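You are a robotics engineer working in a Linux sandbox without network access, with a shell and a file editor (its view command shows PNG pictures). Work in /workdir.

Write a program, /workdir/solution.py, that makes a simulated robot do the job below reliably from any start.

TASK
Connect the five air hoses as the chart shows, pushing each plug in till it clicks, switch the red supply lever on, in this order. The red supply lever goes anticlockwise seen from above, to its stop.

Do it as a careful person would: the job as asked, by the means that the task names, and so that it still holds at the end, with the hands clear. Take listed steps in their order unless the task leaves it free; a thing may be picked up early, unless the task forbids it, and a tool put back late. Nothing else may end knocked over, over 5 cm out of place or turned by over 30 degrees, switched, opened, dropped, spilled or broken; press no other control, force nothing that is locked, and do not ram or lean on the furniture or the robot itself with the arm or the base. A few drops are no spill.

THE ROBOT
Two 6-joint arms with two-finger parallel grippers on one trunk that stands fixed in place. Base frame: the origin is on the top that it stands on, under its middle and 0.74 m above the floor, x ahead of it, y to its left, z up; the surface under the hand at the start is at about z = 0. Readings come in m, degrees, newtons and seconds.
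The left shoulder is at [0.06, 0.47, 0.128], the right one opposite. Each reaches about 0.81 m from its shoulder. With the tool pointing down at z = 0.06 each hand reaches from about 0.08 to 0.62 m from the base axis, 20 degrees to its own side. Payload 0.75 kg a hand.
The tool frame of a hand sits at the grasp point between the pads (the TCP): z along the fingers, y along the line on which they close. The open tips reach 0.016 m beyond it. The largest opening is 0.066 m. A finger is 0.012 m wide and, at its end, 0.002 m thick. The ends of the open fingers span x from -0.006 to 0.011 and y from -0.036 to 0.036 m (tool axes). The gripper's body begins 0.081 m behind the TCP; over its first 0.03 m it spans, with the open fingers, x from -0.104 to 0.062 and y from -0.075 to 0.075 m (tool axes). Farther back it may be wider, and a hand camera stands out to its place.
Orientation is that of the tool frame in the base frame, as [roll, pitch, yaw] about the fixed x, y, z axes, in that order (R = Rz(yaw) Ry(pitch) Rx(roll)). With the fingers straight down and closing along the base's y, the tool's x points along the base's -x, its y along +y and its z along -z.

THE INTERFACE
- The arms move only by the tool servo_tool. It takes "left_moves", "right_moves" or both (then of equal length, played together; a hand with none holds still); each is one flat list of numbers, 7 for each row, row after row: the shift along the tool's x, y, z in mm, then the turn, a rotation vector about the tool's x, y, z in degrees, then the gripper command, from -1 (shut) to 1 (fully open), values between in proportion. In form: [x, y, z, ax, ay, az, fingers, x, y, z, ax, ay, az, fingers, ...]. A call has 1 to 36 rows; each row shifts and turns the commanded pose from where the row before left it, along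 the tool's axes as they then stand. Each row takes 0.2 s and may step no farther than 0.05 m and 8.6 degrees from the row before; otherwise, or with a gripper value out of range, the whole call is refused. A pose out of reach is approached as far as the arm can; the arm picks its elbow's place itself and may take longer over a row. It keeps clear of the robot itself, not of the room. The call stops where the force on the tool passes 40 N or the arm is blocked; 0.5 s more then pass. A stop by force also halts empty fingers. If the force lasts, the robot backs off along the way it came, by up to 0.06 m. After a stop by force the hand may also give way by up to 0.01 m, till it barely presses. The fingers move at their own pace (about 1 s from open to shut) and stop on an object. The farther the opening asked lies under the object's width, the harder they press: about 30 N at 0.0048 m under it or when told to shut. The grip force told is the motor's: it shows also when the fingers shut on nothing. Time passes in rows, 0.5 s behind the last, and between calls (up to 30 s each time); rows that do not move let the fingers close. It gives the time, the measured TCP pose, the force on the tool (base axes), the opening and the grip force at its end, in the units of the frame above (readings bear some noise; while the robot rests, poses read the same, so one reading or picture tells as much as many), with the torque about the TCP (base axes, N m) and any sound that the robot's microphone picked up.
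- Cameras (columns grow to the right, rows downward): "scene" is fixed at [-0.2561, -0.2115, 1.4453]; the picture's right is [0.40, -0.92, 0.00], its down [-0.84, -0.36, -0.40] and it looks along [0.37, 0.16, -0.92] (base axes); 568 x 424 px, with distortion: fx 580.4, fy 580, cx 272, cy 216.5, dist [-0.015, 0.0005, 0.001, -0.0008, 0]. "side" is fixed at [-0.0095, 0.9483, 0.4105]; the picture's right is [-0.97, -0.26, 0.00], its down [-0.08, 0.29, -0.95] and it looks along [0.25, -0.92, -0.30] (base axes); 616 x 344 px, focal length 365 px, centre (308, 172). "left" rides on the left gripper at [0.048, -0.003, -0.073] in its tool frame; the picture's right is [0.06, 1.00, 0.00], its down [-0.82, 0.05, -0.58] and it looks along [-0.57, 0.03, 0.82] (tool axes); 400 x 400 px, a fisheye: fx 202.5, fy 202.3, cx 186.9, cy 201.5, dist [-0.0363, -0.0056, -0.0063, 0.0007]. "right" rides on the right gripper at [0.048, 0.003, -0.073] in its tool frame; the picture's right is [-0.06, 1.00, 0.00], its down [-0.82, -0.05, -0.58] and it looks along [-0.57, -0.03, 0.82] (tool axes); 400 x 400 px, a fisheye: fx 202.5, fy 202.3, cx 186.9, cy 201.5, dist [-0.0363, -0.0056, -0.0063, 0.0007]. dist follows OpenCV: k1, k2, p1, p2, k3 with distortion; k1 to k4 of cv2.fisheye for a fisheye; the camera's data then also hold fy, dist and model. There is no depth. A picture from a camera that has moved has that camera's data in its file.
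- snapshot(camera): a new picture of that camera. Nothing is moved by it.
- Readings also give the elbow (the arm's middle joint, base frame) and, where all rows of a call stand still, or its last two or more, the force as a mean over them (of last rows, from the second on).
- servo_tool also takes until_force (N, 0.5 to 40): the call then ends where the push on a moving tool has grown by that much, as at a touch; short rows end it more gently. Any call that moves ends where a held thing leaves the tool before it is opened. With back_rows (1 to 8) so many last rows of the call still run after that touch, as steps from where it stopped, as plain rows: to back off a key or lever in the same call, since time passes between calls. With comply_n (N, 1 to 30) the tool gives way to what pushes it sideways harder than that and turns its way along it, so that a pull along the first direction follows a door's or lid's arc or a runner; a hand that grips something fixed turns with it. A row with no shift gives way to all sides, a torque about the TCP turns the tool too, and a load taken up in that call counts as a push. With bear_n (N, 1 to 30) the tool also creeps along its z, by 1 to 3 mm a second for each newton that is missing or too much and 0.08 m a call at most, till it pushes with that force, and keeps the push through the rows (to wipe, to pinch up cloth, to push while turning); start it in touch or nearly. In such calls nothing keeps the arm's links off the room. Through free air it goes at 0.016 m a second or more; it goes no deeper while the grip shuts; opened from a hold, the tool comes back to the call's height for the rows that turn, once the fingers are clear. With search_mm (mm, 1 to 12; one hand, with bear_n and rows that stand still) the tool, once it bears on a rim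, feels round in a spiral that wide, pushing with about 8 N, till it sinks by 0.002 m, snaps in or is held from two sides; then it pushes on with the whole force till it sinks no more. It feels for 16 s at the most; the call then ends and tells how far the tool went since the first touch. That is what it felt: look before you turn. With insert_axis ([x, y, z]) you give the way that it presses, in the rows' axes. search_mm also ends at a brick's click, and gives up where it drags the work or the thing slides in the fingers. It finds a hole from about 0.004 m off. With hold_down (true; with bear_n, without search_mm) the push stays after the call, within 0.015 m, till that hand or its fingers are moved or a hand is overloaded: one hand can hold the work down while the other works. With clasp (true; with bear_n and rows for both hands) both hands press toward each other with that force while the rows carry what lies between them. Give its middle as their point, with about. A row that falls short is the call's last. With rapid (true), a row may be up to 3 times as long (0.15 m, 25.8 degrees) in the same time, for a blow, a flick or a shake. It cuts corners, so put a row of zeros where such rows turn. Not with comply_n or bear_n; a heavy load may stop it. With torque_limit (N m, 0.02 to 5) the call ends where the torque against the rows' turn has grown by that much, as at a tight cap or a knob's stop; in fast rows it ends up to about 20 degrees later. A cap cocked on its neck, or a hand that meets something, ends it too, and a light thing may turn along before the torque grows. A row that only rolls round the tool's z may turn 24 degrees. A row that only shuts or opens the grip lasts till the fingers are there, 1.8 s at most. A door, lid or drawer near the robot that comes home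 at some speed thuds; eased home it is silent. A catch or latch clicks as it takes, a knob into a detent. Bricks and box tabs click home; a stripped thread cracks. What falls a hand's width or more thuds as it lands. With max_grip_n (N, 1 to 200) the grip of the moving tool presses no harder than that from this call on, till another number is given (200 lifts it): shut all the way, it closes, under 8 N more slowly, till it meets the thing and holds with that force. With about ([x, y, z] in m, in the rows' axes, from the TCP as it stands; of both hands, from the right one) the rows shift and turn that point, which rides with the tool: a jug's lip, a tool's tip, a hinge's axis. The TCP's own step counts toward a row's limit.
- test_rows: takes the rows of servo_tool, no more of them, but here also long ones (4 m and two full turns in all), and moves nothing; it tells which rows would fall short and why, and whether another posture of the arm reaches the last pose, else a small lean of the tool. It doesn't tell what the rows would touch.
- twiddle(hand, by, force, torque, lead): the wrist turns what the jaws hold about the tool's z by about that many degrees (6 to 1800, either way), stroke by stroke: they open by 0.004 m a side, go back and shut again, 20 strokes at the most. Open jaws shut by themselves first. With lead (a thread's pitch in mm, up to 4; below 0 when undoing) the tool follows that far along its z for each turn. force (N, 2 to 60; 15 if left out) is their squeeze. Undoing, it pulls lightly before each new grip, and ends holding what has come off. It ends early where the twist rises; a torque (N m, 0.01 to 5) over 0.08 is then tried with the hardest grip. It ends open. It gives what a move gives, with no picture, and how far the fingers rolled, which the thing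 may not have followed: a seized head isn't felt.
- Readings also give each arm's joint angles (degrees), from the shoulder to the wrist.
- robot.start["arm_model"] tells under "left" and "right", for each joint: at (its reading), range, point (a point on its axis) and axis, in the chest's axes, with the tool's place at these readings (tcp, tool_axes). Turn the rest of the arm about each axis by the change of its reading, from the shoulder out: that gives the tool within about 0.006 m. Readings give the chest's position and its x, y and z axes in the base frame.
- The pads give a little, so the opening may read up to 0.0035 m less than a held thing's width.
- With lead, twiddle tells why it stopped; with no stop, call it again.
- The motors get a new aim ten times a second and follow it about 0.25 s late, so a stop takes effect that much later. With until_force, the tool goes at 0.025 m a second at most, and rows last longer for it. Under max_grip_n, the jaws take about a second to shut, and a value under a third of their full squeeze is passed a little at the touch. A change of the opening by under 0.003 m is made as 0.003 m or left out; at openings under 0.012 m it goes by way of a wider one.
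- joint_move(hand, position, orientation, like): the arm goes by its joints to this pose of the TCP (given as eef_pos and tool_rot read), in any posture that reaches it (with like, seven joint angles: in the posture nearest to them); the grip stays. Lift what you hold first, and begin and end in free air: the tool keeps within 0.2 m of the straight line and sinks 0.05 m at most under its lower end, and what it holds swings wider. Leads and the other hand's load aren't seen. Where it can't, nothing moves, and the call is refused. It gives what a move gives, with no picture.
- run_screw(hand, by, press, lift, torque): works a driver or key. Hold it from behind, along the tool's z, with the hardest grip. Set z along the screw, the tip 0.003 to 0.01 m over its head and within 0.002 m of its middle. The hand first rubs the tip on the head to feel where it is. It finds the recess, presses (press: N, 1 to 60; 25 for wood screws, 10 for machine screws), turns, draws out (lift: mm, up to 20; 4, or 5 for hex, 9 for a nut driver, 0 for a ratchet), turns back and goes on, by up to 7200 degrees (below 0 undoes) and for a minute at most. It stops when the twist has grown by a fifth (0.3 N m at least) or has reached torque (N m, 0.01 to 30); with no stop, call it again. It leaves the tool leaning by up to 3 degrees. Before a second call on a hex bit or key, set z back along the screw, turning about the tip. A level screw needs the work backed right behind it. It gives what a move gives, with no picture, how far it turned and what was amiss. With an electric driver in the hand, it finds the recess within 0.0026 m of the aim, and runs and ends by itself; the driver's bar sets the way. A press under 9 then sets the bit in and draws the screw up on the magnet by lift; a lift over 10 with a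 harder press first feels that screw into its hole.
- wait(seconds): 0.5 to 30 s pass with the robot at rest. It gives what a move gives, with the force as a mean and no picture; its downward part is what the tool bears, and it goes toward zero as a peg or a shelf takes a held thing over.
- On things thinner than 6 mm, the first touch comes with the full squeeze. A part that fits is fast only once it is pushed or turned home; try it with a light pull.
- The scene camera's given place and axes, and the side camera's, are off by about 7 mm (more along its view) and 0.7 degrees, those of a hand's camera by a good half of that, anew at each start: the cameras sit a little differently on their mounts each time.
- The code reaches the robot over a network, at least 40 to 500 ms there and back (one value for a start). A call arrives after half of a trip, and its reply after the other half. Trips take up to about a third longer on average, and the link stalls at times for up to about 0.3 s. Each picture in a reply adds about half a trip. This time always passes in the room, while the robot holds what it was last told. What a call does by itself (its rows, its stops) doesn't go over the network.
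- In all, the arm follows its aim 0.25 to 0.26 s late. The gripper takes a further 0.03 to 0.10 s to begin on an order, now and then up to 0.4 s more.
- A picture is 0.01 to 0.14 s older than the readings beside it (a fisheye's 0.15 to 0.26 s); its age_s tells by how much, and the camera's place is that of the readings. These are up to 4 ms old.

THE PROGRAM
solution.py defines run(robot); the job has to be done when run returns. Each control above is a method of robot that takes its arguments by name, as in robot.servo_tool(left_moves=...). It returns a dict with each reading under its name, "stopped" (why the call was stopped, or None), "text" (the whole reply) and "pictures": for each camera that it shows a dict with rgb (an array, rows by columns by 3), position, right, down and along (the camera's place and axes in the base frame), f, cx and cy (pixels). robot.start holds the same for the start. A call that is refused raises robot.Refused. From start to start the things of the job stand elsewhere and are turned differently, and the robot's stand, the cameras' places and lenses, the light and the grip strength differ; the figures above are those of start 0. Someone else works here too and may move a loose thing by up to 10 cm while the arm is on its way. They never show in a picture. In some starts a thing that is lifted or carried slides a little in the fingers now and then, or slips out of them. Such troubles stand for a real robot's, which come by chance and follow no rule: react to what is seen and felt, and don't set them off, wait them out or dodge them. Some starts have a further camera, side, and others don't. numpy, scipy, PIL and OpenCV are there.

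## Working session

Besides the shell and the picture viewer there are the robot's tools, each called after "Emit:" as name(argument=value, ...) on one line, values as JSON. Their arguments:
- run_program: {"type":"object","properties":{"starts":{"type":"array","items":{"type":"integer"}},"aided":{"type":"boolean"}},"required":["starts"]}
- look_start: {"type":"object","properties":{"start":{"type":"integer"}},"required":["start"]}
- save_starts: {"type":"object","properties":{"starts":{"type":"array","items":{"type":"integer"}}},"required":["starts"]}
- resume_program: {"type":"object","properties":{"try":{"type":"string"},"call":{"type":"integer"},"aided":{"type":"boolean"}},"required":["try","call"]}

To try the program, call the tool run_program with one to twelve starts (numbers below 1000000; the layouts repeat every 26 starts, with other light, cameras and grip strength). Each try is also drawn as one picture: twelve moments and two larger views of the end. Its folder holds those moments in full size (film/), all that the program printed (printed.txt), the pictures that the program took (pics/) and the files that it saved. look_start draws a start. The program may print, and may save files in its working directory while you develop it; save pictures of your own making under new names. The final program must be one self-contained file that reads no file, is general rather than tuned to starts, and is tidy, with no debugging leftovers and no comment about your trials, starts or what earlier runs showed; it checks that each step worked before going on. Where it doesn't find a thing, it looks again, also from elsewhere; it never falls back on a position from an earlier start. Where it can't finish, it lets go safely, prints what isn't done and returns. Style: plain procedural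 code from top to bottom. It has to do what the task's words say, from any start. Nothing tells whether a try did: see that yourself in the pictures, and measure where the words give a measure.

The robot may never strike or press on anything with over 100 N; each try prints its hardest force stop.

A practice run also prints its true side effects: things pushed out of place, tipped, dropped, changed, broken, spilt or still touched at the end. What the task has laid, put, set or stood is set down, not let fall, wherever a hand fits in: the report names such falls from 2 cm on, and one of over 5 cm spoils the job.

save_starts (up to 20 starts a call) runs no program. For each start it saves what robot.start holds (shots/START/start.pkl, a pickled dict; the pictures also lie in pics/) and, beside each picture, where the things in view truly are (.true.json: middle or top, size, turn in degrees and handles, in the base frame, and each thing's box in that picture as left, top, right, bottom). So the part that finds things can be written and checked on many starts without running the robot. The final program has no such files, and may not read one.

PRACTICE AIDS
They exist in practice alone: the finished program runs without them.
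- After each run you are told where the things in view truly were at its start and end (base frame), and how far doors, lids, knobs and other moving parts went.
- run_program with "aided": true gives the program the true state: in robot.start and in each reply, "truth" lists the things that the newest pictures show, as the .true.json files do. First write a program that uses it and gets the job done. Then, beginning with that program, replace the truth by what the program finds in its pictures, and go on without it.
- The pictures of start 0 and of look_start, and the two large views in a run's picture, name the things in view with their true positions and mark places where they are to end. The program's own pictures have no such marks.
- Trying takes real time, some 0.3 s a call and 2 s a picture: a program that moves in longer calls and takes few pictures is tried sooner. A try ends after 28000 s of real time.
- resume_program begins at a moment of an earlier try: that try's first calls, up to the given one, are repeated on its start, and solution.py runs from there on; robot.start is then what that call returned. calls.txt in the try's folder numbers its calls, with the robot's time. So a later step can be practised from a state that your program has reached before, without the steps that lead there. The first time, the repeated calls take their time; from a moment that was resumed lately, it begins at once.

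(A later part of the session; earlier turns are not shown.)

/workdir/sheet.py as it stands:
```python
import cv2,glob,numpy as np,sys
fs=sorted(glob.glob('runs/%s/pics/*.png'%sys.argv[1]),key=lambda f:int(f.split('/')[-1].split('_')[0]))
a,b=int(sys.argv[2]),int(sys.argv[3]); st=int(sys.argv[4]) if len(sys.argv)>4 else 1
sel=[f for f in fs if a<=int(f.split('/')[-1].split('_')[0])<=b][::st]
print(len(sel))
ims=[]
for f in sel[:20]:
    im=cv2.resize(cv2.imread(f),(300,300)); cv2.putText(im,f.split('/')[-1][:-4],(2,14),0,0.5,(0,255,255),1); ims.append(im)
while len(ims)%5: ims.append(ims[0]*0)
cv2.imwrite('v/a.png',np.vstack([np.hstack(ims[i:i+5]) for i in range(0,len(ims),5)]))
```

Emit:
run_program(starts=[322,323,324,325,327,328,329,330,341])

```text
start 322: the program ran to its end; ended at 935 s after 553 calls; force stops 0; side effects: none; picture: runs/032_start322/film.png
truly, at the start (base frame, m): green air hose middle [0.299, 0.294, 0.003]; green hose plug middle [0.291, 0.477, 0.008], turned 98.0 degrees; green hose plug middle [0.307, 0.112, 0.008], turned 40.0 degrees; blue air hose middle [0.293, -0.302, 0.003]; blue hose plug middle [0.315, -0.121, 0.008], turned 60.0 degrees; blue hose plug middle [0.27, -0.484, 0.008], turned 30.0 degrees; yellow air hose middle [0.133, 0.186, 0.005]; yellow hose plug middle [0.178, 0.364, 0.008], turned 48.0 degrees; yellow hose plug middle [0.09, 0.008, 0.008], turned 57.0 degrees; red air hose middle [0.127, 0.106, 0.003]; red hose plug middle [0.118, 0.285, 0.008], turned 116.0 degrees; red hose plug middle [0.139, -0.073, 0.008], turned 87.0 degrees; black air hose middle [0.17, -0.174, 0.003]; black hose plug middle [0.205, 0.006, 0.008], turned 84.0 degrees; black hose plug middle [0.135,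 -0.354, 0.008], turned 27.0 degrees; red supply lever middle [0.419, 0.155, 0.09], turned to 0.0 degrees (shut 0.0, open 90.0)
truly, at the end (base frame, m): green air hose middle [0.263, 0.234, 0.024]; green hose plug middle [0.362, 0.264, 0.045], turned 165.0 degrees; green hose plug middle [0.362, 0.194, 0.045], turned -43.0 degrees; blue air hose middle [0.265, 0.091, 0.025]; blue hose plug middle [0.362, 0.144, 0.045], turned 172.0 degrees; blue hose plug middle [0.362, 0.027, 0.045], turned 94.0 degrees; yellow air hose middle [0.284, 0.194, 0.034]; yellow hose plug middle [0.362, 0.309, 0.045], turned 90.0 degrees; yellow hose plug middle [0.362, 0.074, 0.045], turned -1.0 degrees; red air hose middle [0.265, -0.074, 0.029]; red hose plug middle [0.362, -0.019, 0.045], turned 87.0 degrees; red hose plug middle [0.362, -0.139, 0.045], turned -155.0 degrees; black air hose middle [0.272, -0.155, 0.029]; black hose plug middle [0.362, -0.066, 0.045], turned 97.0 degrees; black hose plug middle [0.362, -0.253, 0.045], turned 90.0 degrees; red supply lever middle [0.433, 0.169, 0.09], turned to 90.0 degrees (shut 0.0, open 90.0)
truly, parts that move: red supply lever turns from 0 (shut) to 90 (open) degrees: 0 at the start, 0 to 90 on the way, 90 at the end
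The chart says: green START 1 to SUPPLY P1, blue SUPPLY P2 to MAIN 1, yellow START 2 to MAIN 14, red MAIN 4 to CYLINDER A, black MAIN 2 to CYLINDER B
The green hose has clicked into START 1
The green hose has clicked into SUPPLY P1
The blue hose has clicked into SUPPLY P2
The blue hose has clicked into MAIN 1
The black hose has clicked into CYLINDER B
The black hose has clicked into MAIN 2
The yellow hose has clicked into START 2
The yellow hose has clicked into MAIN 14
The red hose has clicked into MAIN 4
The red hose has clicked into CYLINDER A
All five hoses are connected and the supply is on.

start 323: the program ran to its end; ended at 1404 s after 800 calls; force stops 0; side effects: none; picture: runs/032_start323/film.png
truly, at the start (base frame, m): green air hose middle [0.298, 0.124, 0.003]; green hose plug middle [0.283, 0.304, 0.008], turned 162.0 degrees; green hose plug middle [0.34, -0.053, 0.008], turned 39.0 degrees; blue air hose middle [0.189, -0.249, 0.003]; blue hose plug middle [0.177, -0.066, 0.008], turned 71.0 degrees; blue hose plug middle [0.201, -0.431, 0.008], turned 41.0 degrees; yellow air hose middle [0.155, 0.12, 0.003]; yellow hose plug middle [0.192, 0.299, 0.008], turned 37.0 degrees; yellow hose plug middle [0.118, -0.06, 0.008], turned 50.0 degrees; red air hose middle [0.241, 0.282, 0.003]; red hose plug middle [0.233, 0.465, 0.008], turned -111.0 degrees; red hose plug middle [0.25, 0.099, 0.008], turned -84.0 degrees; black air hose middle [0.163, -0.1, 0.003]; black hose plug middle [0.165, 0.083, 0.008], turned 96.0 degrees; black hose plug middle [0.16, -0.283, 0.008], turned 38.0 degrees; red supply lever middle [0.419, 0.155, 0.09], turned to 0.0 degrees (shut 0.0, open 90.0)
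truly, at the end (base frame, m): green air hose middle [0.264, 0.232, 0.023]; green hose plug middle [0.362, 0.264, 0.045], turned 120.0 degrees; green hose plug middle [0.362, 0.194, 0.045], turned 77.0 degrees; blue air hose middle [0.269, 0.106, 0.033]; blue hose plug middle [0.362, 0.144, 0.045], turned 89.0 degrees; blue hose plug middle [0.362, 0.027, 0.045], turned 90.0 degrees; yellow air hose middle [0.285, 0.195, 0.034]; yellow hose plug middle [0.362, 0.309, 0.045], turned -91.0 degrees; yellow hose plug middle [0.362, 0.074, 0.045], turned 96.0 degrees; red air hose middle [0.272, -0.103, 0.03]; red hose plug middle [0.362, -0.019, 0.045], turned 90.0 degrees; red hose plug middle [0.362, -0.139, 0.045], turned 90.0 degrees; black air hose middle [0.273, -0.159, 0.029]; black hose plug middle [0.362, -0.066, 0.045], turned 91.0 degrees; black hose plug middle [0.362, -0.253, 0.045], turned -108.0 degrees; red supply lever middle [0.433, 0.169, 0.09], turned to 90.0 degrees (shut 0.0, open 90.0)
truly, parts that move: red supply lever turns from 0 (shut) to 90 (open) degrees: 0 at the start, 0 to 90 on the way, 90 at the end
The chart says: green START 1 to SUPPLY P1, blue SUPPLY P2 to MAIN 1, yellow START 2 to MAIN 14, red MAIN 4 to CYLINDER A, black MAIN 2 to CYLINDER B
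The black hose has clicked into CYLINDER B
The black hose has clicked into MAIN 2
The green hose has clicked into START 1
The green hose has clicked into SUPPLY P1
The red hose has clicked into CYLINDER A
The red hose has clicked into MAIN 4
The yellow hose has clicked into START 2
The yellow hose has clicked into MAIN 14
The blue hose has clicked into MAIN 1
The blue hose has clicked into SUPPLY P2
All five hoses are connected and the supply is on.

start 324: the program ran to its end; ended at 2055 s after 1023 calls; force stops 1, the hardest at 50 N; side effects: none; picture: runs/032_start324/film.png
truly, at the start (base frame, m): green air hose middle [0.218, 0.233, 0.003]; green hose plug middle [0.235, 0.415, 0.008], turned 90.0 degrees; green hose plug middle [0.201, 0.051, 0.008], turned 32.0 degrees; blue air hose middle [0.184, -0.305, 0.003]; blue hose plug middle [0.185, -0.122, 0.008], turned 67.0 degrees; blue hose plug middle [0.183, -0.488, 0.008], turned 37.0 degrees; yellow air hose middle [0.2, 0.346, 0.003]; yellow hose plug middle [0.236, 0.525, 0.008], turned 35.0 degrees; yellow hose plug middle [0.163, 0.166, 0.008], turned 49.0 degrees; red air hose middle [0.041, 0.133, 0.003]; red hose plug middle [0.011, 0.313, 0.008], turned 69.0 degrees; red hose plug middle [0.07, -0.048, 0.008], turned 54.0 degrees; black air hose middle [0.125, -0.172, 0.003]; black hose plug middle [0.126, 0.011, 0.008], turned 95.0 degrees; black hose plug middle [0.124, -0.355, 0.008], turned 37.0 degrees; red supply lever middle [0.319, 0.155, 0.09], turned to 0.0 degrees (shut 0.0, open 90.0)
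truly, at the end (base frame, m): green air hose middle [0.163, 0.234, 0.026]; green hose plug middle [0.262, 0.264, 0.045], turned -142.0 degrees; green hose plug middle [0.262, 0.194, 0.045], turned 83.0 degrees; blue air hose middle [0.168, 0.086, 0.02]; blue hose plug middle [0.262, 0.144, 0.045], turned 90.0 degrees; blue hose plug middle [0.261, 0.027, 0.045], turned -86.0 degrees; yellow air hose middle [0.185, 0.193, 0.031]; yellow hose plug middle [0.262, 0.309, 0.045], turned 150.0 degrees; yellow hose plug middle [0.262, 0.074, 0.045], turned 83.0 degrees; red air hose middle [0.191, -0.116, 0.018]; red hose plug middle [0.261, -0.019, 0.045], turned -93.0 degrees; red hose plug middle [0.262, -0.139, 0.045], turned -62.0 degrees; black air hose middle [0.209, -0.173, 0.035]; black hose plug middle [0.262, -0.066, 0.045], turned 96.0 degrees; black hose plug middle [0.262, -0.253, 0.045], turned -91.0 degrees; red supply lever middle [0.333, 0.169, 0.09], turned to 90.0 degrees (shut 0.0, open 90.0)
truly, parts that move: red supply lever turns from 0 (shut) to 90 (open) degrees: 0 at the start, 0 to 90 on the way, 90 at the end
The chart says: green START 1 to SUPPLY P1, blue SUPPLY P2 to MAIN 1, yellow START 2 to MAIN 14, red MAIN 4 to CYLINDER A, black MAIN 2 to CYLINDER B
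The green hose has clicked into START 1
The green hose has clicked into SUPPLY P1
The blue hose has clicked into MAIN 1
The blue hose has clicked into SUPPLY P2
The yellow hose has clicked into MAIN 14
The yellow hose has clicked into START 2
The red hose has clicked into CYLINDER A
The red hose has clicked into MAIN 4
The black hose has clicked into MAIN 2
The black hose has clicked into CYLINDER B
All five hoses are connected and the supply is on.

start 325: the program ran to its end; ended at 1341 s after 741 calls; force stops 2, the hardest at 66 N; side effects: none; picture: runs/032_start325/film.png
truly, at the start (base frame, m): green air hose middle [0.354, 0.308, 0.003]; green hose plug middle [0.358, 0.491, 0.008], turned 94.0 degrees; green hose plug middle [0.35, 0.125, 0.008], turned 36.0 degrees; blue air hose middle [0.109, -0.121, 0.003]; blue hose plug middle [0.091, 0.062, 0.008], turned 72.0 degrees; blue hose plug middle [0.126, -0.303, 0.008], turned 42.0 degrees; yellow air hose middle [0.126, 0.096, 0.003]; yellow hose plug middle [0.111, 0.278, 0.008], turned 51.0 degrees; yellow hose plug middle [0.142, -0.086, 0.008], turned 65.0 degrees; red air hose middle [0.262, 0.255, 0.003]; red hose plug middle [0.31, 0.432, 0.008], turned 45.0 degrees; red hose plug middle [0.215, 0.079, 0.008], turned 30.0 degrees; black air hose middle [0.321, -0.268, 0.003]; black hose plug middle [0.29, -0.087, 0.008], turned 105.0 degrees; black hose plug middle [0.352, -0.448, 0.008], turned 47.0 degrees; red supply lever middle [0.419, 0.155, 0.09], turned to 0.0 degrees (shut 0.0, open 90.0)
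truly, at the end (base frame, m): green air hose middle [0.263, 0.233, 0.024]; green hose plug middle [0.362, 0.264, 0.045], turned 94.0 degrees; green hose plug middle [0.362, 0.194, 0.045], turned -145.0 degrees; blue air hose middle [0.265, 0.09, 0.026]; blue hose plug middle [0.362, 0.144, 0.045], turned 90.0 degrees; blue hose plug middle [0.362, 0.027, 0.045], turned 84.0 degrees; yellow air hose middle [0.286, 0.186, 0.035]; yellow hose plug middle [0.362, 0.309, 0.045], turned 91.0 degrees; yellow hose plug middle [0.362, 0.074, 0.045], turned -90.0 degrees; red air hose middle [0.281, -0.038, 0.036]; red hose plug middle [0.36, -0.019, 0.045], turned 91.0 degrees; red hose plug middle [0.361, -0.139, 0.045], turned 85.0 degrees; black air hose middle [0.277, -0.167, 0.031]; black hose plug middle [0.36, -0.066, 0.045], turned 118.0 degrees; black hose plug middle [0.362, -0.253, 0.045], turned 67.0 degrees; red supply lever middle [0.433, 0.169, 0.09], turned to 90.0 degrees (shut 0.0, open 90.0)
truly, parts that move: red supply lever turns from 0 (shut) to 90 (open) degrees: 0 at the start, 0 to 90 on the way, 90 at the end
The chart says: green START 1 to SUPPLY P1, blue SUPPLY P2 to MAIN 1, yellow START 2 to MAIN 14, red MAIN 4 to CYLINDER A, black MAIN 2 to CYLINDER B
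The black hose has clicked into CYLINDER B
The black hose has clicked into MAIN 2
The red hose has clicked into MAIN 4
The red hose has clicked into CYLINDER A
The green hose has clicked into START 1
The green hose has clicked into SUPPLY P1
The blue hose has clicked into SUPPLY P2
The blue hose has clicked into MAIN 1
The yellow hose has clicked into START 2
The yellow hose has clicked into MAIN 14
All five hoses are connected and the supply is on.

start 327: the program ran to its end; ended at 1618 s after 882 calls; force stops 0; side effects: none; picture: runs/032_start327/film.png
truly, at the start (base frame, m): green air hose middle [0.329, 0.269, 0.003]; green hose plug middle [0.319, 0.452, 0.008], turned 98.0 degrees; green hose plug middle [0.338, 0.087, 0.008], turned 41.0 degrees; blue air hose middle [0.12, -0.135, 0.003]; blue hose plug middle [0.139, 0.047, 0.008], turned 61.0 degrees; blue hose plug middle [0.1, -0.317, 0.008], turned 31.0 degrees; yellow air hose middle [0.187, 0.238, 0.003]; yellow hose plug middle [0.181, 0.421, 0.008], turned 48.0 degrees; yellow hose plug middle [0.193, 0.055, 0.008], turned 62.0 degrees; red air hose middle [0.264, 0.227, 0.003]; red hose plug middle [0.238, 0.408, 0.008], turned 68.0 degrees; red hose plug middle [0.289, 0.046, 0.008], turned 53.0 degrees; black air hose middle [0.318, -0.23, 0.003]; black hose plug middle [0.344, -0.049, 0.008], turned 87.0 degrees; black hose plug middle [0.291, -0.411, 0.008], turned 29.0 degrees; red supply lever middle [0.419, 0.155, 0.09], turned to 0.0 degrees (shut 0.0, open 90.0)
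truly, at the end (base frame, m): green air hose middle [0.262, 0.232, 0.027]; green hose plug middle [0.362, 0.264, 0.045], turned -80.0 degrees; green hose plug middle [0.362, 0.194, 0.045], turned -28.0 degrees; blue air hose middle [0.266, 0.092, 0.023]; blue hose plug middle [0.362, 0.144, 0.045], turned -90.0 degrees; blue hose plug middle [0.362, 0.027, 0.045], turned 77.0 degrees; yellow air hose middle [0.285, 0.194, 0.033]; yellow hose plug middle [0.362, 0.309, 0.045], turned 91.0 degrees; yellow hose plug middle [0.362, 0.074, 0.045], turned 89.0 degrees; red air hose middle [0.265, -0.074, 0.029]; red hose plug middle [0.361, -0.019, 0.045], turned 97.0 degrees; red hose plug middle [0.362, -0.139, 0.045], turned 91.0 degrees; black air hose middle [0.273, -0.155, 0.027]; black hose plug middle [0.362, -0.066, 0.045], turned 92.0 degrees; black hose plug middle [0.362, -0.253, 0.045], turned -98.0 degrees; red supply lever middle [0.433, 0.169, 0.09], turned to 90.0 degrees (shut 0.0, open 90.0)
truly, parts that move: red supply lever turns from 0 (shut) to 90 (open) degrees: 0 at the start, 0 to 90 on the way, 90 at the end
The chart says: green START 1 to SUPPLY P1, blue SUPPLY P2 to MAIN 1, yellow START 2 to MAIN 14, red MAIN 4 to CYLINDER A, black MAIN 2 to CYLINDER B
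The black hose has clicked into MAIN 2
The black hose has clicked into CYLINDER B
The blue hose has clicked into SUPPLY P2
The blue hose has clicked into MAIN 1
The red hose has clicked into MAIN 4
The red hose has clicked into CYLINDER A
The yellow hose has clicked into START 2
The yellow hose has clicked into MAIN 14
The green hose has clicked into START 1
The green hose has clicked into SUPPLY P1
All five hoses are connected and the supply is on.

start 328: the program ran to its end; ended at 966 s after 582 calls; force stops 0; side effects: none; picture: runs/032_start328/film.png
truly, at the start (base frame, m): green air hose middle [0.283, 0.159, 0.003]; green hose plug middle [0.269, 0.342, 0.008], turned -137.0 degrees; green hose plug middle [0.268, -0.021, 0.008], turned -72.0 degrees; blue air hose middle [0.119, -0.149, 0.003]; blue hose plug middle [0.176, 0.022, 0.008], turned 102.0 degrees; blue hose plug middle [0.093, -0.33, 0.008], turned 12.0 degrees; yellow air hose middle [0.131, 0.126, 0.003]; yellow hose plug middle [0.141, 0.308, 0.008], turned -6.0 degrees; yellow hose plug middle [0.105, -0.055, 0.008], turned -158.0 degrees; red air hose middle [0.233, 0.255, 0.003]; red hose plug middle [0.225, 0.438, 0.008], turned 62.0 degrees; red hose plug middle [0.24, 0.073, 0.008], turned 47.0 degrees; black air hose middle [0.318, -0.109, 0.003]; black hose plug middle [0.311, 0.074, 0.008], turned -137.0 degrees; black hose plug middle [0.333, -0.292, 0.008], turned -25.0 degrees; red supply lever middle [0.419, 0.155, 0.09], turned to 0.0 degrees (shut 0.0, open 90.0)
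truly, at the end (base frame, m): green air hose middle [0.263, 0.232, 0.024]; green hose plug middle [0.362, 0.264, 0.045], turned -96.0 degrees; green hose plug middle [0.362, 0.194, 0.045], turned 113.0 degrees; blue air hose middle [0.265, 0.089, 0.025]; blue hose plug middle [0.362, 0.144, 0.045], turned 107.0 degrees; blue hose plug middle [0.362, 0.027, 0.045], turned 101.0 degrees; yellow air hose middle [0.284, 0.194, 0.035]; yellow hose plug middle [0.362, 0.309, 0.045], turned 165.0 degrees; yellow hose plug middle [0.362, 0.074, 0.045], turned 118.0 degrees; red air hose middle [0.266, -0.081, 0.026]; red hose plug middle [0.362, -0.019, 0.045], turned 114.0 degrees; red hose plug middle [0.362, -0.139, 0.045], turned -90.0 degrees; black air hose middle [0.277, -0.155, 0.022]; black hose plug middle [0.362, -0.066, 0.045], turned -94.0 degrees; black hose plug middle [0.362, -0.253, 0.045], turned -90.0 degrees; red supply lever middle [0.433, 0.169, 0.09], turned to 90.0 degrees (shut 0.0, open 90.0)
truly, parts that move: red supply lever turns from 0 (shut) to 90 (open) degrees: 0 at the start, 0 to 90 on the way, 90 at the end
The chart says: green START 1 to SUPPLY P1, blue SUPPLY P2 to MAIN 1, yellow START 2 to MAIN 14, red MAIN 4 to CYLINDER A, black MAIN 2 to CYLINDER B
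The green hose has clicked into START 1
The green hose has clicked into SUPPLY P1
The blue hose has clicked into SUPPLY P2
The blue hose has clicked into MAIN 1
The red hose has clicked into MAIN 4
The red hose has clicked into CYLINDER A
The yellow hose has clicked into START 2
The yellow hose has clicked into MAIN 14
The black hose has clicked into CYLINDER B
The black hose has clicked into MAIN 2
All five hoses are connected and the supply is on.

start 329: the program ran to its end; ended at 1525 s after 743 calls; force stops 0; side effects: none; picture: runs/032_start329/film.png
truly, at the start (base frame, m): green air hose middle [0.324, 0.143, 0.003]; green hose plug middle [0.327, 0.326, 0.008], turned 41.0 degrees; green hose plug middle [0.315, -0.04, 0.008], turned 74.0 degrees; blue air hose middle [0.119, -0.096, 0.003]; blue hose plug middle [0.092, 0.085, 0.008], turned 75.0 degrees; blue hose plug middle [0.147, -0.277, 0.008], turned 45.0 degrees; yellow air hose middle [0.297, 0.302, 0.004]; yellow hose plug middle [0.25, 0.479, 0.008], turned 10.0 degrees; yellow hose plug middle [0.346, 0.126, 0.008], turned 105.0 degrees; red air hose middle [0.18, 0.165, 0.003]; red hose plug middle [0.22, 0.344, 0.008], turned 47.0 degrees; red hose plug middle [0.141, -0.014, 0.008], turned 32.0 degrees; black air hose middle [0.256, -0.2, 0.003]; black hose plug middle [0.231, -0.019, 0.008], turned 103.0 degrees; black hose plug middle [0.28, -0.381, 0.008], turned 45.0 degrees; red supply lever middle [0.419, 0.155, 0.09], turned to 0.0 degrees (shut 0.0, open 90.0)
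truly, at the end (base frame, m): green air hose middle [0.263, 0.233, 0.024]; green hose plug middle [0.362, 0.264, 0.045], turned -105.0 degrees; green hose plug middle [0.362, 0.194, 0.045], turned 90.0 degrees; blue air hose middle [0.265, 0.093, 0.027]; blue hose plug middle [0.362, 0.144, 0.045], turned -92.0 degrees; blue hose plug middle [0.362, 0.027, 0.045], turned 92.0 degrees; yellow air hose middle [0.283, 0.192, 0.036]; yellow hose plug middle [0.362, 0.309, 0.045], turned 90.0 degrees; yellow hose plug middle [0.362, 0.074, 0.045], turned 90.0 degrees; red air hose middle [0.265, -0.074, 0.027]; red hose plug middle [0.362, -0.019, 0.045], turned 89.0 degrees; red hose plug middle [0.362, -0.139, 0.045], turned 89.0 degrees; black air hose middle [0.273, -0.156, 0.029]; black hose plug middle [0.362, -0.066, 0.045], turned 84.0 degrees; black hose plug middle [0.362, -0.253, 0.045], turned -134.0 degrees; red supply lever middle [0.433, 0.169, 0.09], turned to 90.0 degrees (shut 0.0, open 90.0)
truly, parts that move: red supply lever turns from 0 (shut) to 90 (open) degrees: 0 at the start, 0 to 90 on the way, 90 at the end
The chart says: green START 1 to SUPPLY P1, blue SUPPLY P2 to MAIN 1, yellow START 2 to MAIN 14, red MAIN 4 to CYLINDER A, black MAIN 2 to CYLINDER B
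The black hose has clicked into MAIN 2
The black hose has clicked into CYLINDER B
The red hose has clicked into CYLINDER A
The red hose has clicked into MAIN 4
The green hose has clicked into START 1
The green hose has clicked into SUPPLY P1
The blue hose has clicked into MAIN 1
The blue hose has clicked into SUPPLY P2
The yellow hose has clicked into MAIN 14
The yellow hose has clicked into START 2
All five hoses are connected and the supply is on.

start 330: the program ran to its end; ended at 1265 s after 669 calls; force stops 0; side effects: none; picture: runs/032_start330/film.png
truly, at the start (base frame, m): green air hose middle [0.307, 0.167, 0.003]; green hose plug middle [0.296, 0.35, 0.008], turned 98.0 degrees; green hose plug middle [0.318, -0.016, 0.008], turned 41.0 degrees; blue air hose middle [0.275, -0.361, 0.003]; blue hose plug middle [0.222, -0.186, 0.008], turned -37.0 degrees; blue hose plug middle [0.33, -0.536, 0.008], turned 5.0 degrees; yellow air hose middle [0.174, 0.094, 0.003]; yellow hose plug middle [0.13, 0.269, 0.008], turned 102.0 degrees; yellow hose plug middle [0.208, -0.082, 0.008], turned 129.0 degrees; red air hose middle [0.195, 0.111, 0.005]; red hose plug middle [0.206, 0.291, 0.008], turned 44.0 degrees; red hose plug middle [0.144, -0.064, 0.008], turned 36.0 degrees; black air hose middle [0.276, -0.199, 0.003]; black hose plug middle [0.255, -0.017, 0.008], turned 168.0 degrees; black hose plug middle [0.305, -0.38, 0.008], turned 6.0 degrees; red supply lever middle [0.419, 0.105, 0.09], turned to 0.0 degrees (shut 0.0, open 90.0)
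truly, at the end (base frame, m): green air hose middle [0.263, 0.185, 0.024]; green hose plug middle [0.362, 0.214, 0.045], turned -94.0 degrees; green hose plug middle [0.362, 0.144, 0.045], turned 90.0 degrees; blue air hose middle [0.264, 0.043, 0.03]; blue hose plug middle [0.362, 0.094, 0.045], turned 139.0 degrees; blue hose plug middle [0.362, -0.023, 0.045], turned 90.0 degrees; yellow air hose middle [0.284, 0.144, 0.035]; yellow hose plug middle [0.362, 0.259, 0.045], turned 72.0 degrees; yellow hose plug middle [0.362, 0.024, 0.045], turned 110.0 degrees; red air hose middle [0.265, -0.125, 0.027]; red hose plug middle [0.362, -0.069, 0.045], turned 90.0 degrees; red hose plug middle [0.362, -0.189, 0.045], turned 22.0 degrees; black air hose middle [0.273, -0.205, 0.03]; black hose plug middle [0.362, -0.116, 0.045], turned 76.0 degrees; black hose plug middle [0.362, -0.303, 0.045], turned 153.0 degrees; red supply lever middle [0.433, 0.119, 0.09], turned to 90.0 degrees (shut 0.0, open 90.0)
truly, parts that move: red supply lever turns from 0 (shut) to 90 (open) degrees: 0 at the start, 0 to 90 on the way, 90 at the end
The chart says: green START 1 to SUPPLY P1, blue SUPPLY P2 to MAIN 1, yellow START 2 to MAIN 14, red MAIN 4 to CYLINDER A, black MAIN 2 to CYLINDER B
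The black hose has clicked into MAIN 2
The black hose has clicked into CYLINDER B
The green hose has clicked into SUPPLY P1
The green hose has clicked into START 1
The red hose has clicked into CYLINDER A
The red hose has clicked into MAIN 4
The yellow hose has clicked into START 2
The yellow hose has clicked into MAIN 14
The blue hose has clicked into MAIN 1
The blue hose has clicked into SUPPLY P2
All five hoses are connected and the supply is on.

start 341: the program ran to its end; ended at 1673 s after 930 calls; force stops 0; side effects: none; picture: runs/032_start341/film.png
truly, at the start (base frame, m): green air hose middle [0.271, 0.136, 0.003]; green hose plug middle [0.253, 0.318, 0.008], turned 107.0 degrees; green hose plug middle [0.28, -0.046, 0.008], turned 48.0 degrees; blue air hose middle [0.285, -0.288, 0.003]; blue hose plug middle [0.261, -0.106, 0.008], turned 75.0 degrees; blue hose plug middle [0.31, -0.469, 0.008], turned 45.0 degrees; yellow air hose middle [0.133, 0.109, 0.003]; yellow hose plug middle [0.113, 0.289, 0.008], turned 140.0 degrees; yellow hose plug middle [0.202, -0.058, 0.008], turned -156.0 degrees; red air hose middle [0.274, 0.296, 0.003]; red hose plug middle [0.256, 0.478, 0.008], turned 62.0 degrees; red hose plug middle [0.291, 0.114, 0.008], turned 41.0 degrees; black air hose middle [0.146, -0.182, 0.009]; black hose plug middle [0.223, -0.02, 0.009], turned 58.0 degrees; black hose plug middle [0.108, -0.36, 0.008], turned -3.0 degrees; red supply lever middle [0.369, 0.105, 0.09], turned to 0.0 degrees (shut 0.0, open 90.0)
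truly, at the end (base frame, m): green air hose middle [0.213, 0.181, 0.024]; green hose plug middle [0.312, 0.214, 0.045], turned 166.0 degrees; green hose plug middle [0.312, 0.144, 0.045], turned -103.0 degrees; blue air hose middle [0.214, 0.041, 0.03]; blue hose plug middle [0.312, 0.094, 0.045], turned 108.0 degrees; blue hose plug middle [0.312, -0.023, 0.045], turned -88.0 degrees; yellow air hose middle [0.234, 0.143, 0.034]; yellow hose plug middle [0.312, 0.259, 0.045], turned 96.0 degrees; yellow hose plug middle [0.312, 0.024, 0.045], turned 88.0 degrees; red air hose middle [0.215, -0.124, 0.027]; red hose plug middle [0.312, -0.069, 0.045], turned 90.0 degrees; red hose plug middle [0.312, -0.189, 0.045], turned 90.0 degrees; black air hose middle [0.222, -0.207, 0.031]; black hose plug middle [0.312, -0.116, 0.045], turned 90.0 degrees; black hose plug middle [0.312, -0.303, 0.045], turned 90.0 degrees; red supply lever middle [0.383, 0.119, 0.09], turned to 90.0 degrees (shut 0.0, open 90.0)
truly, parts that move: red supply lever turns from 0 (shut) to 90 (open) degrees: 0 at the start, 0 to 90 on the way, 90 at the end
The chart says: green START 1 to SUPPLY P1, blue SUPPLY P2 to MAIN 1, yellow START 2 to MAIN 14, red MAIN 4 to CYLINDER A, black MAIN 2 to CYLINDER B
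The black hose has clicked into CYLINDER B
The black hose has clicked into MAIN 2
The red hose has clicked into CYLINDER A
The red hose has clicked into MAIN 4
The green hose has clicked into SUPPLY P1
The green hose has clicked into START 1
The yellow hose has clicked into MAIN 14
The yellow hose has clicked into START 2
The blue hose has clicked into MAIN 1
The blue hose has clicked into SUPPLY P2
All five hoses are connected and the supply is on.
```

```bash
cd /workdir && ls runs/032_start325/pics/*.png | sed 's/.*\///' | sort -n | tr '\n' ' ' | fold -w 200; echo; cat runs/032_start325/printed.txt; awk '{print $4}' runs/032_start325/calls.txt | sort | uniq -c; grep -v "servo_tool$\|snapshot$\|joint_move$" runs/032_start325/calls.txt | head
```

```text
000_left.png 000_right.png 000_scene.png 000_side.png 003_scene.png 005_left.png 008_left.png 010_left.png 013_left.png 015_left.png 018_left.png 020_left.png 023_left.png 025_left.png 028_left.png 03
0_right.png 033_right.png 035_right.png 038_right.png 040_right.png 043_right.png 045_right.png 048_right.png 050_right.png 053_right.png 057_right.png 058_left.png 061_left.png 066_right.png 070_righ
t.png 078_right.png 086_right.png 108_right.png 112_right.png 113_left.png 115_left.png 120_right.png 125_left.png 130_right.png 138_right.png 146_right.png 182_right.png 185_right.png 186_left.png 18
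8_left.png 193_right.png 198_left.png 200_left.png 208_left.png 216_left.png 237_left.png 240_left.png 241_right.png 244_right.png 251_right.png 259_right.png 290_right.png 293_right.png 294_left.png 
296_left.png 300_right.png 305_left.png 309_right.png 324_right.png 327_right.png 328_left.png 331_left.png 335_right.png 339_left.png 342_left.png 356_left.png 360_left.png 361_right.png 363_right.pn
g 371_right.png 378_right.png 399_right.png 402_right.png 403_left.png 406_left.png 410_right.png 414_left.png 416_left.png 424_left.png 431_left.png 453_left.png 456_left.png 457_right.png 459_left.p
ng 466_left.png 474_left.png 494_left.png 497_left.png 498_right.png 501_left.png 509_left.png 516_left.png 551_left.png 554_left.png 555_right.png 557_left.png 565_left.png 573_left.png 593_left.png 
596_left.png 597_right.png 599_left.png 607_left.png 614_left.png 633_left.png 636_left.png 637_right.png 640_left.png 647_left.png 656_left.png 659_left.png 660_right.png 662_left.png 669_left.png 67
9_left.png 682_left.png 683_right.png 685_left.png 687_left.png 698_left.png 701_left.png 702_right.png 704_left.png 712_left.png 719_left.png 754_left.png 756_left.png 758_left.png 760_left.png 762_l
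eft.png 764_left.png 766_left.png 770_right.png 772_right.png 774_right.png 778_left.png 796_left.png 
The chart says: green START 1 to SUPPLY P1, blue SUPPLY P2 to MAIN 1, yellow START 2 to MAIN 14, red MAIN 4 to CYLINDER A, black MAIN 2 to CYLINDER B
The black hose has clicked into CYLINDER B
The black hose has clicked into MAIN 2
The red hose has clicked into MAIN 4
The red hose has clicked into CYLINDER A
The green hose has clicked into START 1
The green hose has clicked into SUPPLY P1
The blue hose has clicked into SUPPLY P2
The blue hose has clicked into MAIN 1
The yellow hose has clicked into START 2
The yellow hose has clicked into MAIN 14
All five hoses are connected and the supply is on.
     32 joint_move
    571 servo_tool
    138 snapshot
```

View /workdir/runs/032_start325/film.png

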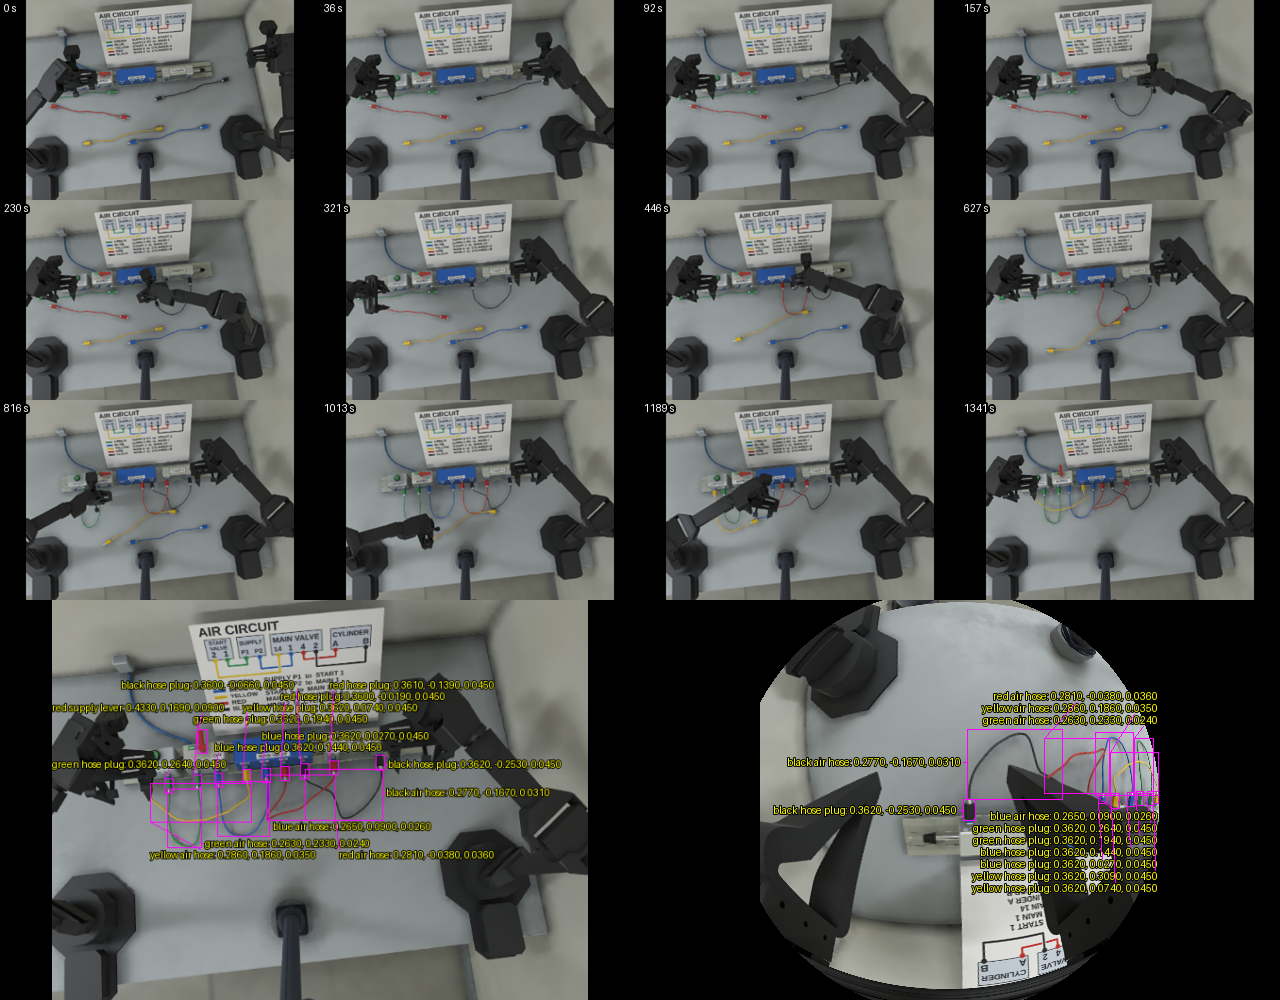

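```bash
cd /workdir && python3 sheet.py 032_start325 630 780 && cp v/a.png v/b.png && python3 sheet.py 032_start325 754 800
```

```text
32
12
```

View /workdir/v/b.png

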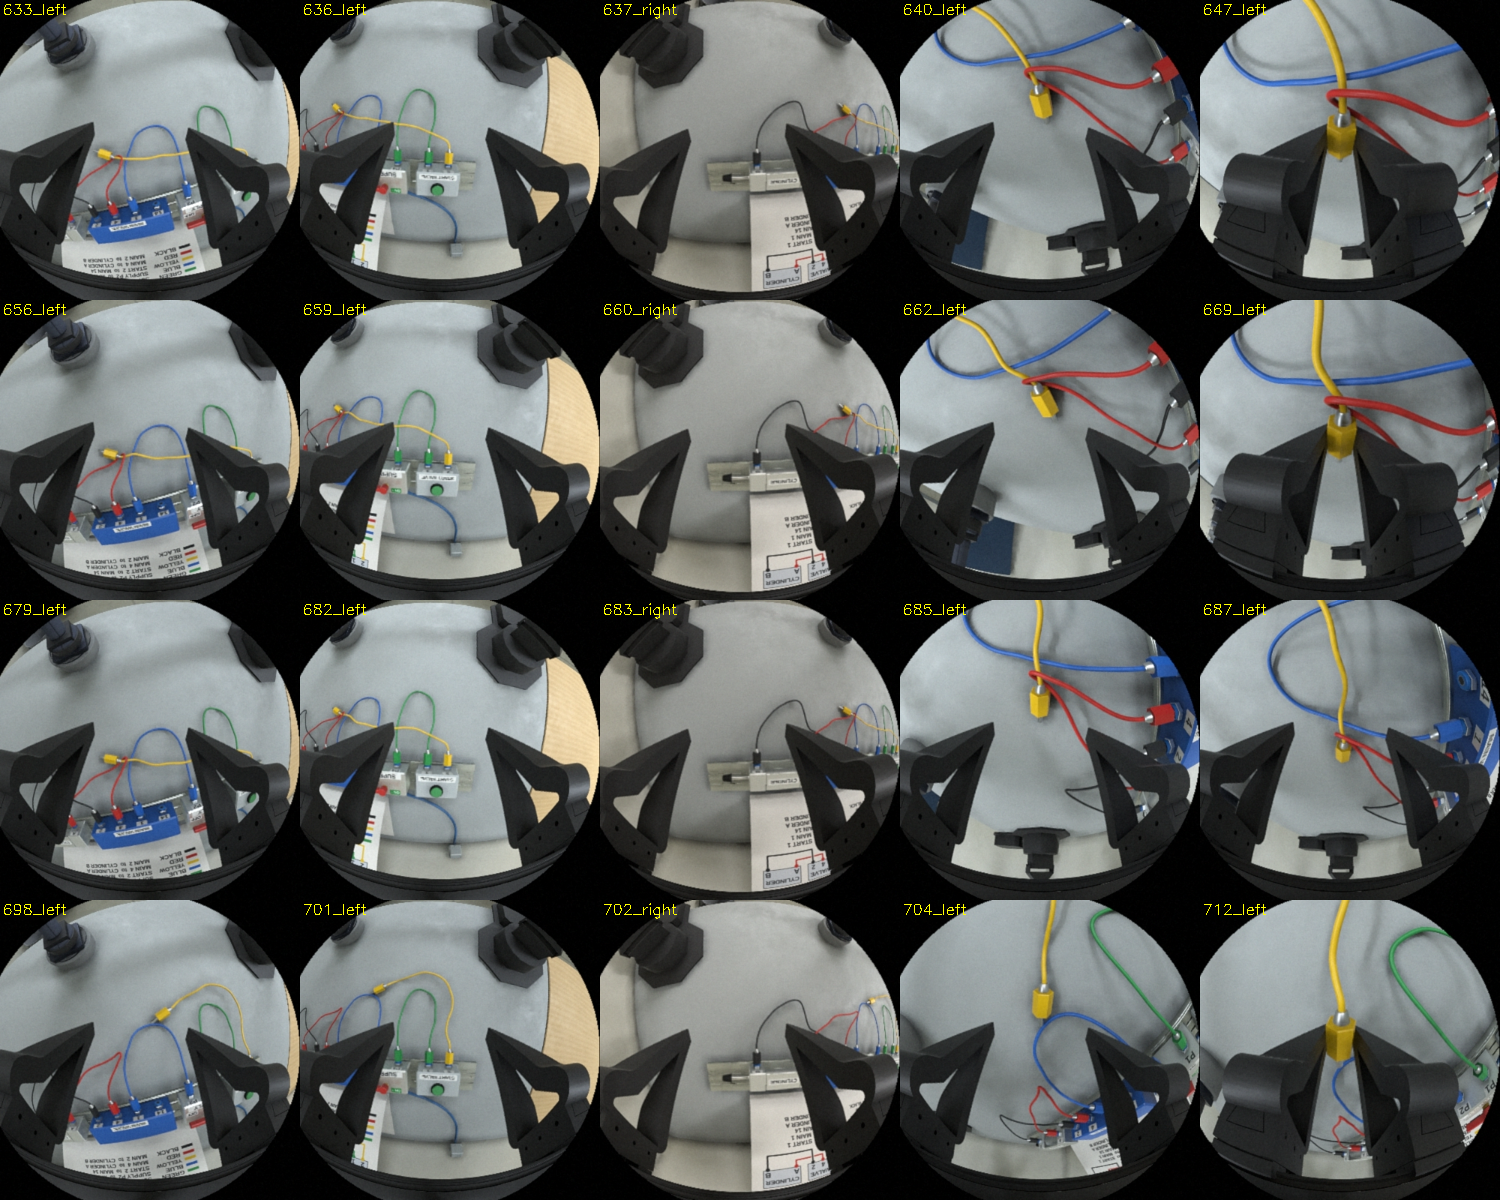

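View /workdir/v/a.png

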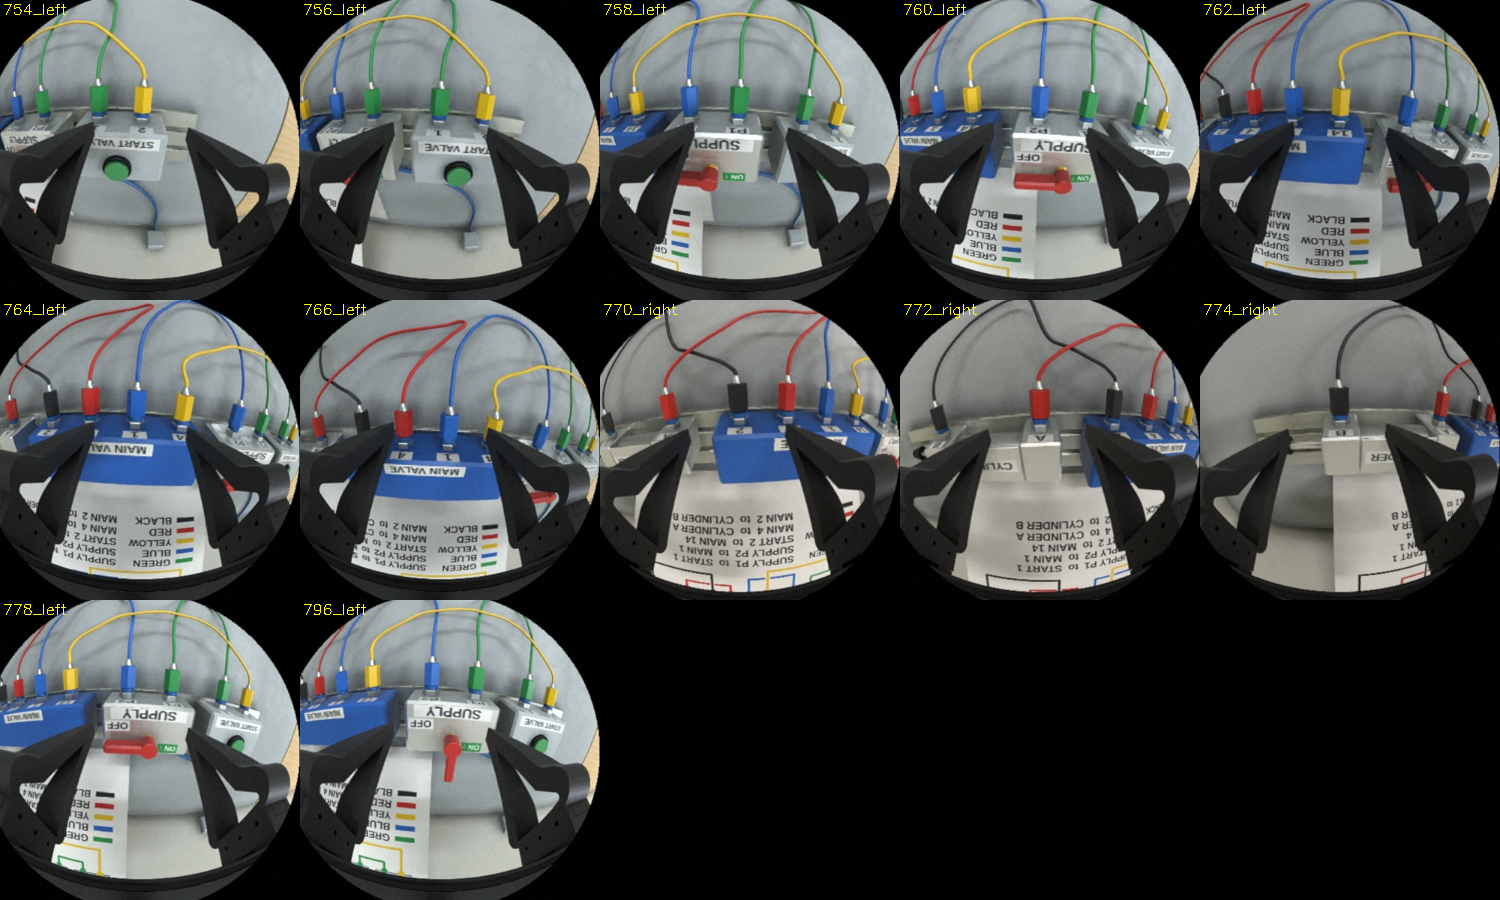

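```bash
cd /workdir; python3 - <<'E'
import glob,re,numpy as np
v=[]
for f in sorted(glob.glob('/workdir/runs/02[2-9]_*/dev.txt')):
    for l in open(f):
        m=re.match(r'\s+inspect (\d) (\S+)',l)
        if m and m[2]!='None': v.append((float(m[2]),f.split('/')[-2],int(m[1])))
a=np.array([x[0] for x in v]); print(len(a),a.mean(),a.std(),np.percentile(a,[1,5,25,50,75,95,99]))
print([x for x in v if x[0]>1.0])
E
```

```text
746 0.2517426273458445 0.7558553688273003 [-1.2 -0.7 -0.2  0.2  0.6  1.2  3.2]
[(1.1, '022_start18', 3), (1.1, '022_start22', 3), (1.1, '022_start8', 7), (1.4, '023_start29', 5), (1.5, '023_start29', 5), (1.2, '023_start33', 1), (1.1, '023_start40', 1), (4.9, '023_start40', 6), (1.2, '023_start40', 3), (4.4, '023_start49', 8), (1.3, '023_start51', 1), (1.9, '024_start34', 5), (1.3, '024_start34', 7), (3.2, '024_start40', 3), (3.3, '024_start40', 3), (4.0, '024_start40', 3), (3.5, '024_start40', 3), (3.3, '024_start40', 3), (3.2, '024_start40', 3), (3.2, '024_start40', 3), (3.0, '024_start40', 3), (6.5, '024_start44', 5), (1.3, '024_start44', 5), (1.5, '024_start44', 5), (1.4, '024_start48', 5), (2.2, '024_start76', 8), (2.2, '024_start76', 8), (2.0, '024_start76', 8), (2.1, '024_start76', 8), (2.8, '024_start78', 0), (1.2, '024_start78', 2), (1.4, '025_start105', 9), (1.3, '025_start108', 5), (1.2, '025_start118', 3), (1.2, '026_start109', 5), (1.3, '026_start114', 5), (1.3, '026_start114', 6), (1.1, '026_start121', 6), (1.1, '026_start133', 1), (1.2, '026_start133', 9), (3.2, '027_start130', 5), (2.8, '027_start130', 5), (3.1, '027_start130', 5), (2.8, '027_start130', 5), (1.2, '027_start152', 5), (1.1, '027_start154', 4), (1.2, '027_start154', 5), (1.3, '027_start159', 1), (1.1, '027_start159', 9), (1.1, '027_start170', 3), (1.1, '029_start237',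 9), (1.1, '029_start267', 1), (1.1, '029_start268', 6), (1.1, '029_start278', 5)]
```

```bash
cd /workdir && python3 sheet.py 032_start324 700 1200 5; ls runs/032_start324/pics/*.png | sed 's/.*\///' | sort -n | tail -20 | tr '\n' ' '
```

```text
16
981_left.png 983_right.png 993_right.png 996_right.png 997_left.png 999_right.png 1007_right.png 1015_right.png 1038_left.png 1040_left.png 1042_left.png 1044_left.png 1046_left.png 1050_right.png 1052_right.png 1056_left.png 1060_right.png 1062_right.png 1066_left.png 1084_left.png 
```

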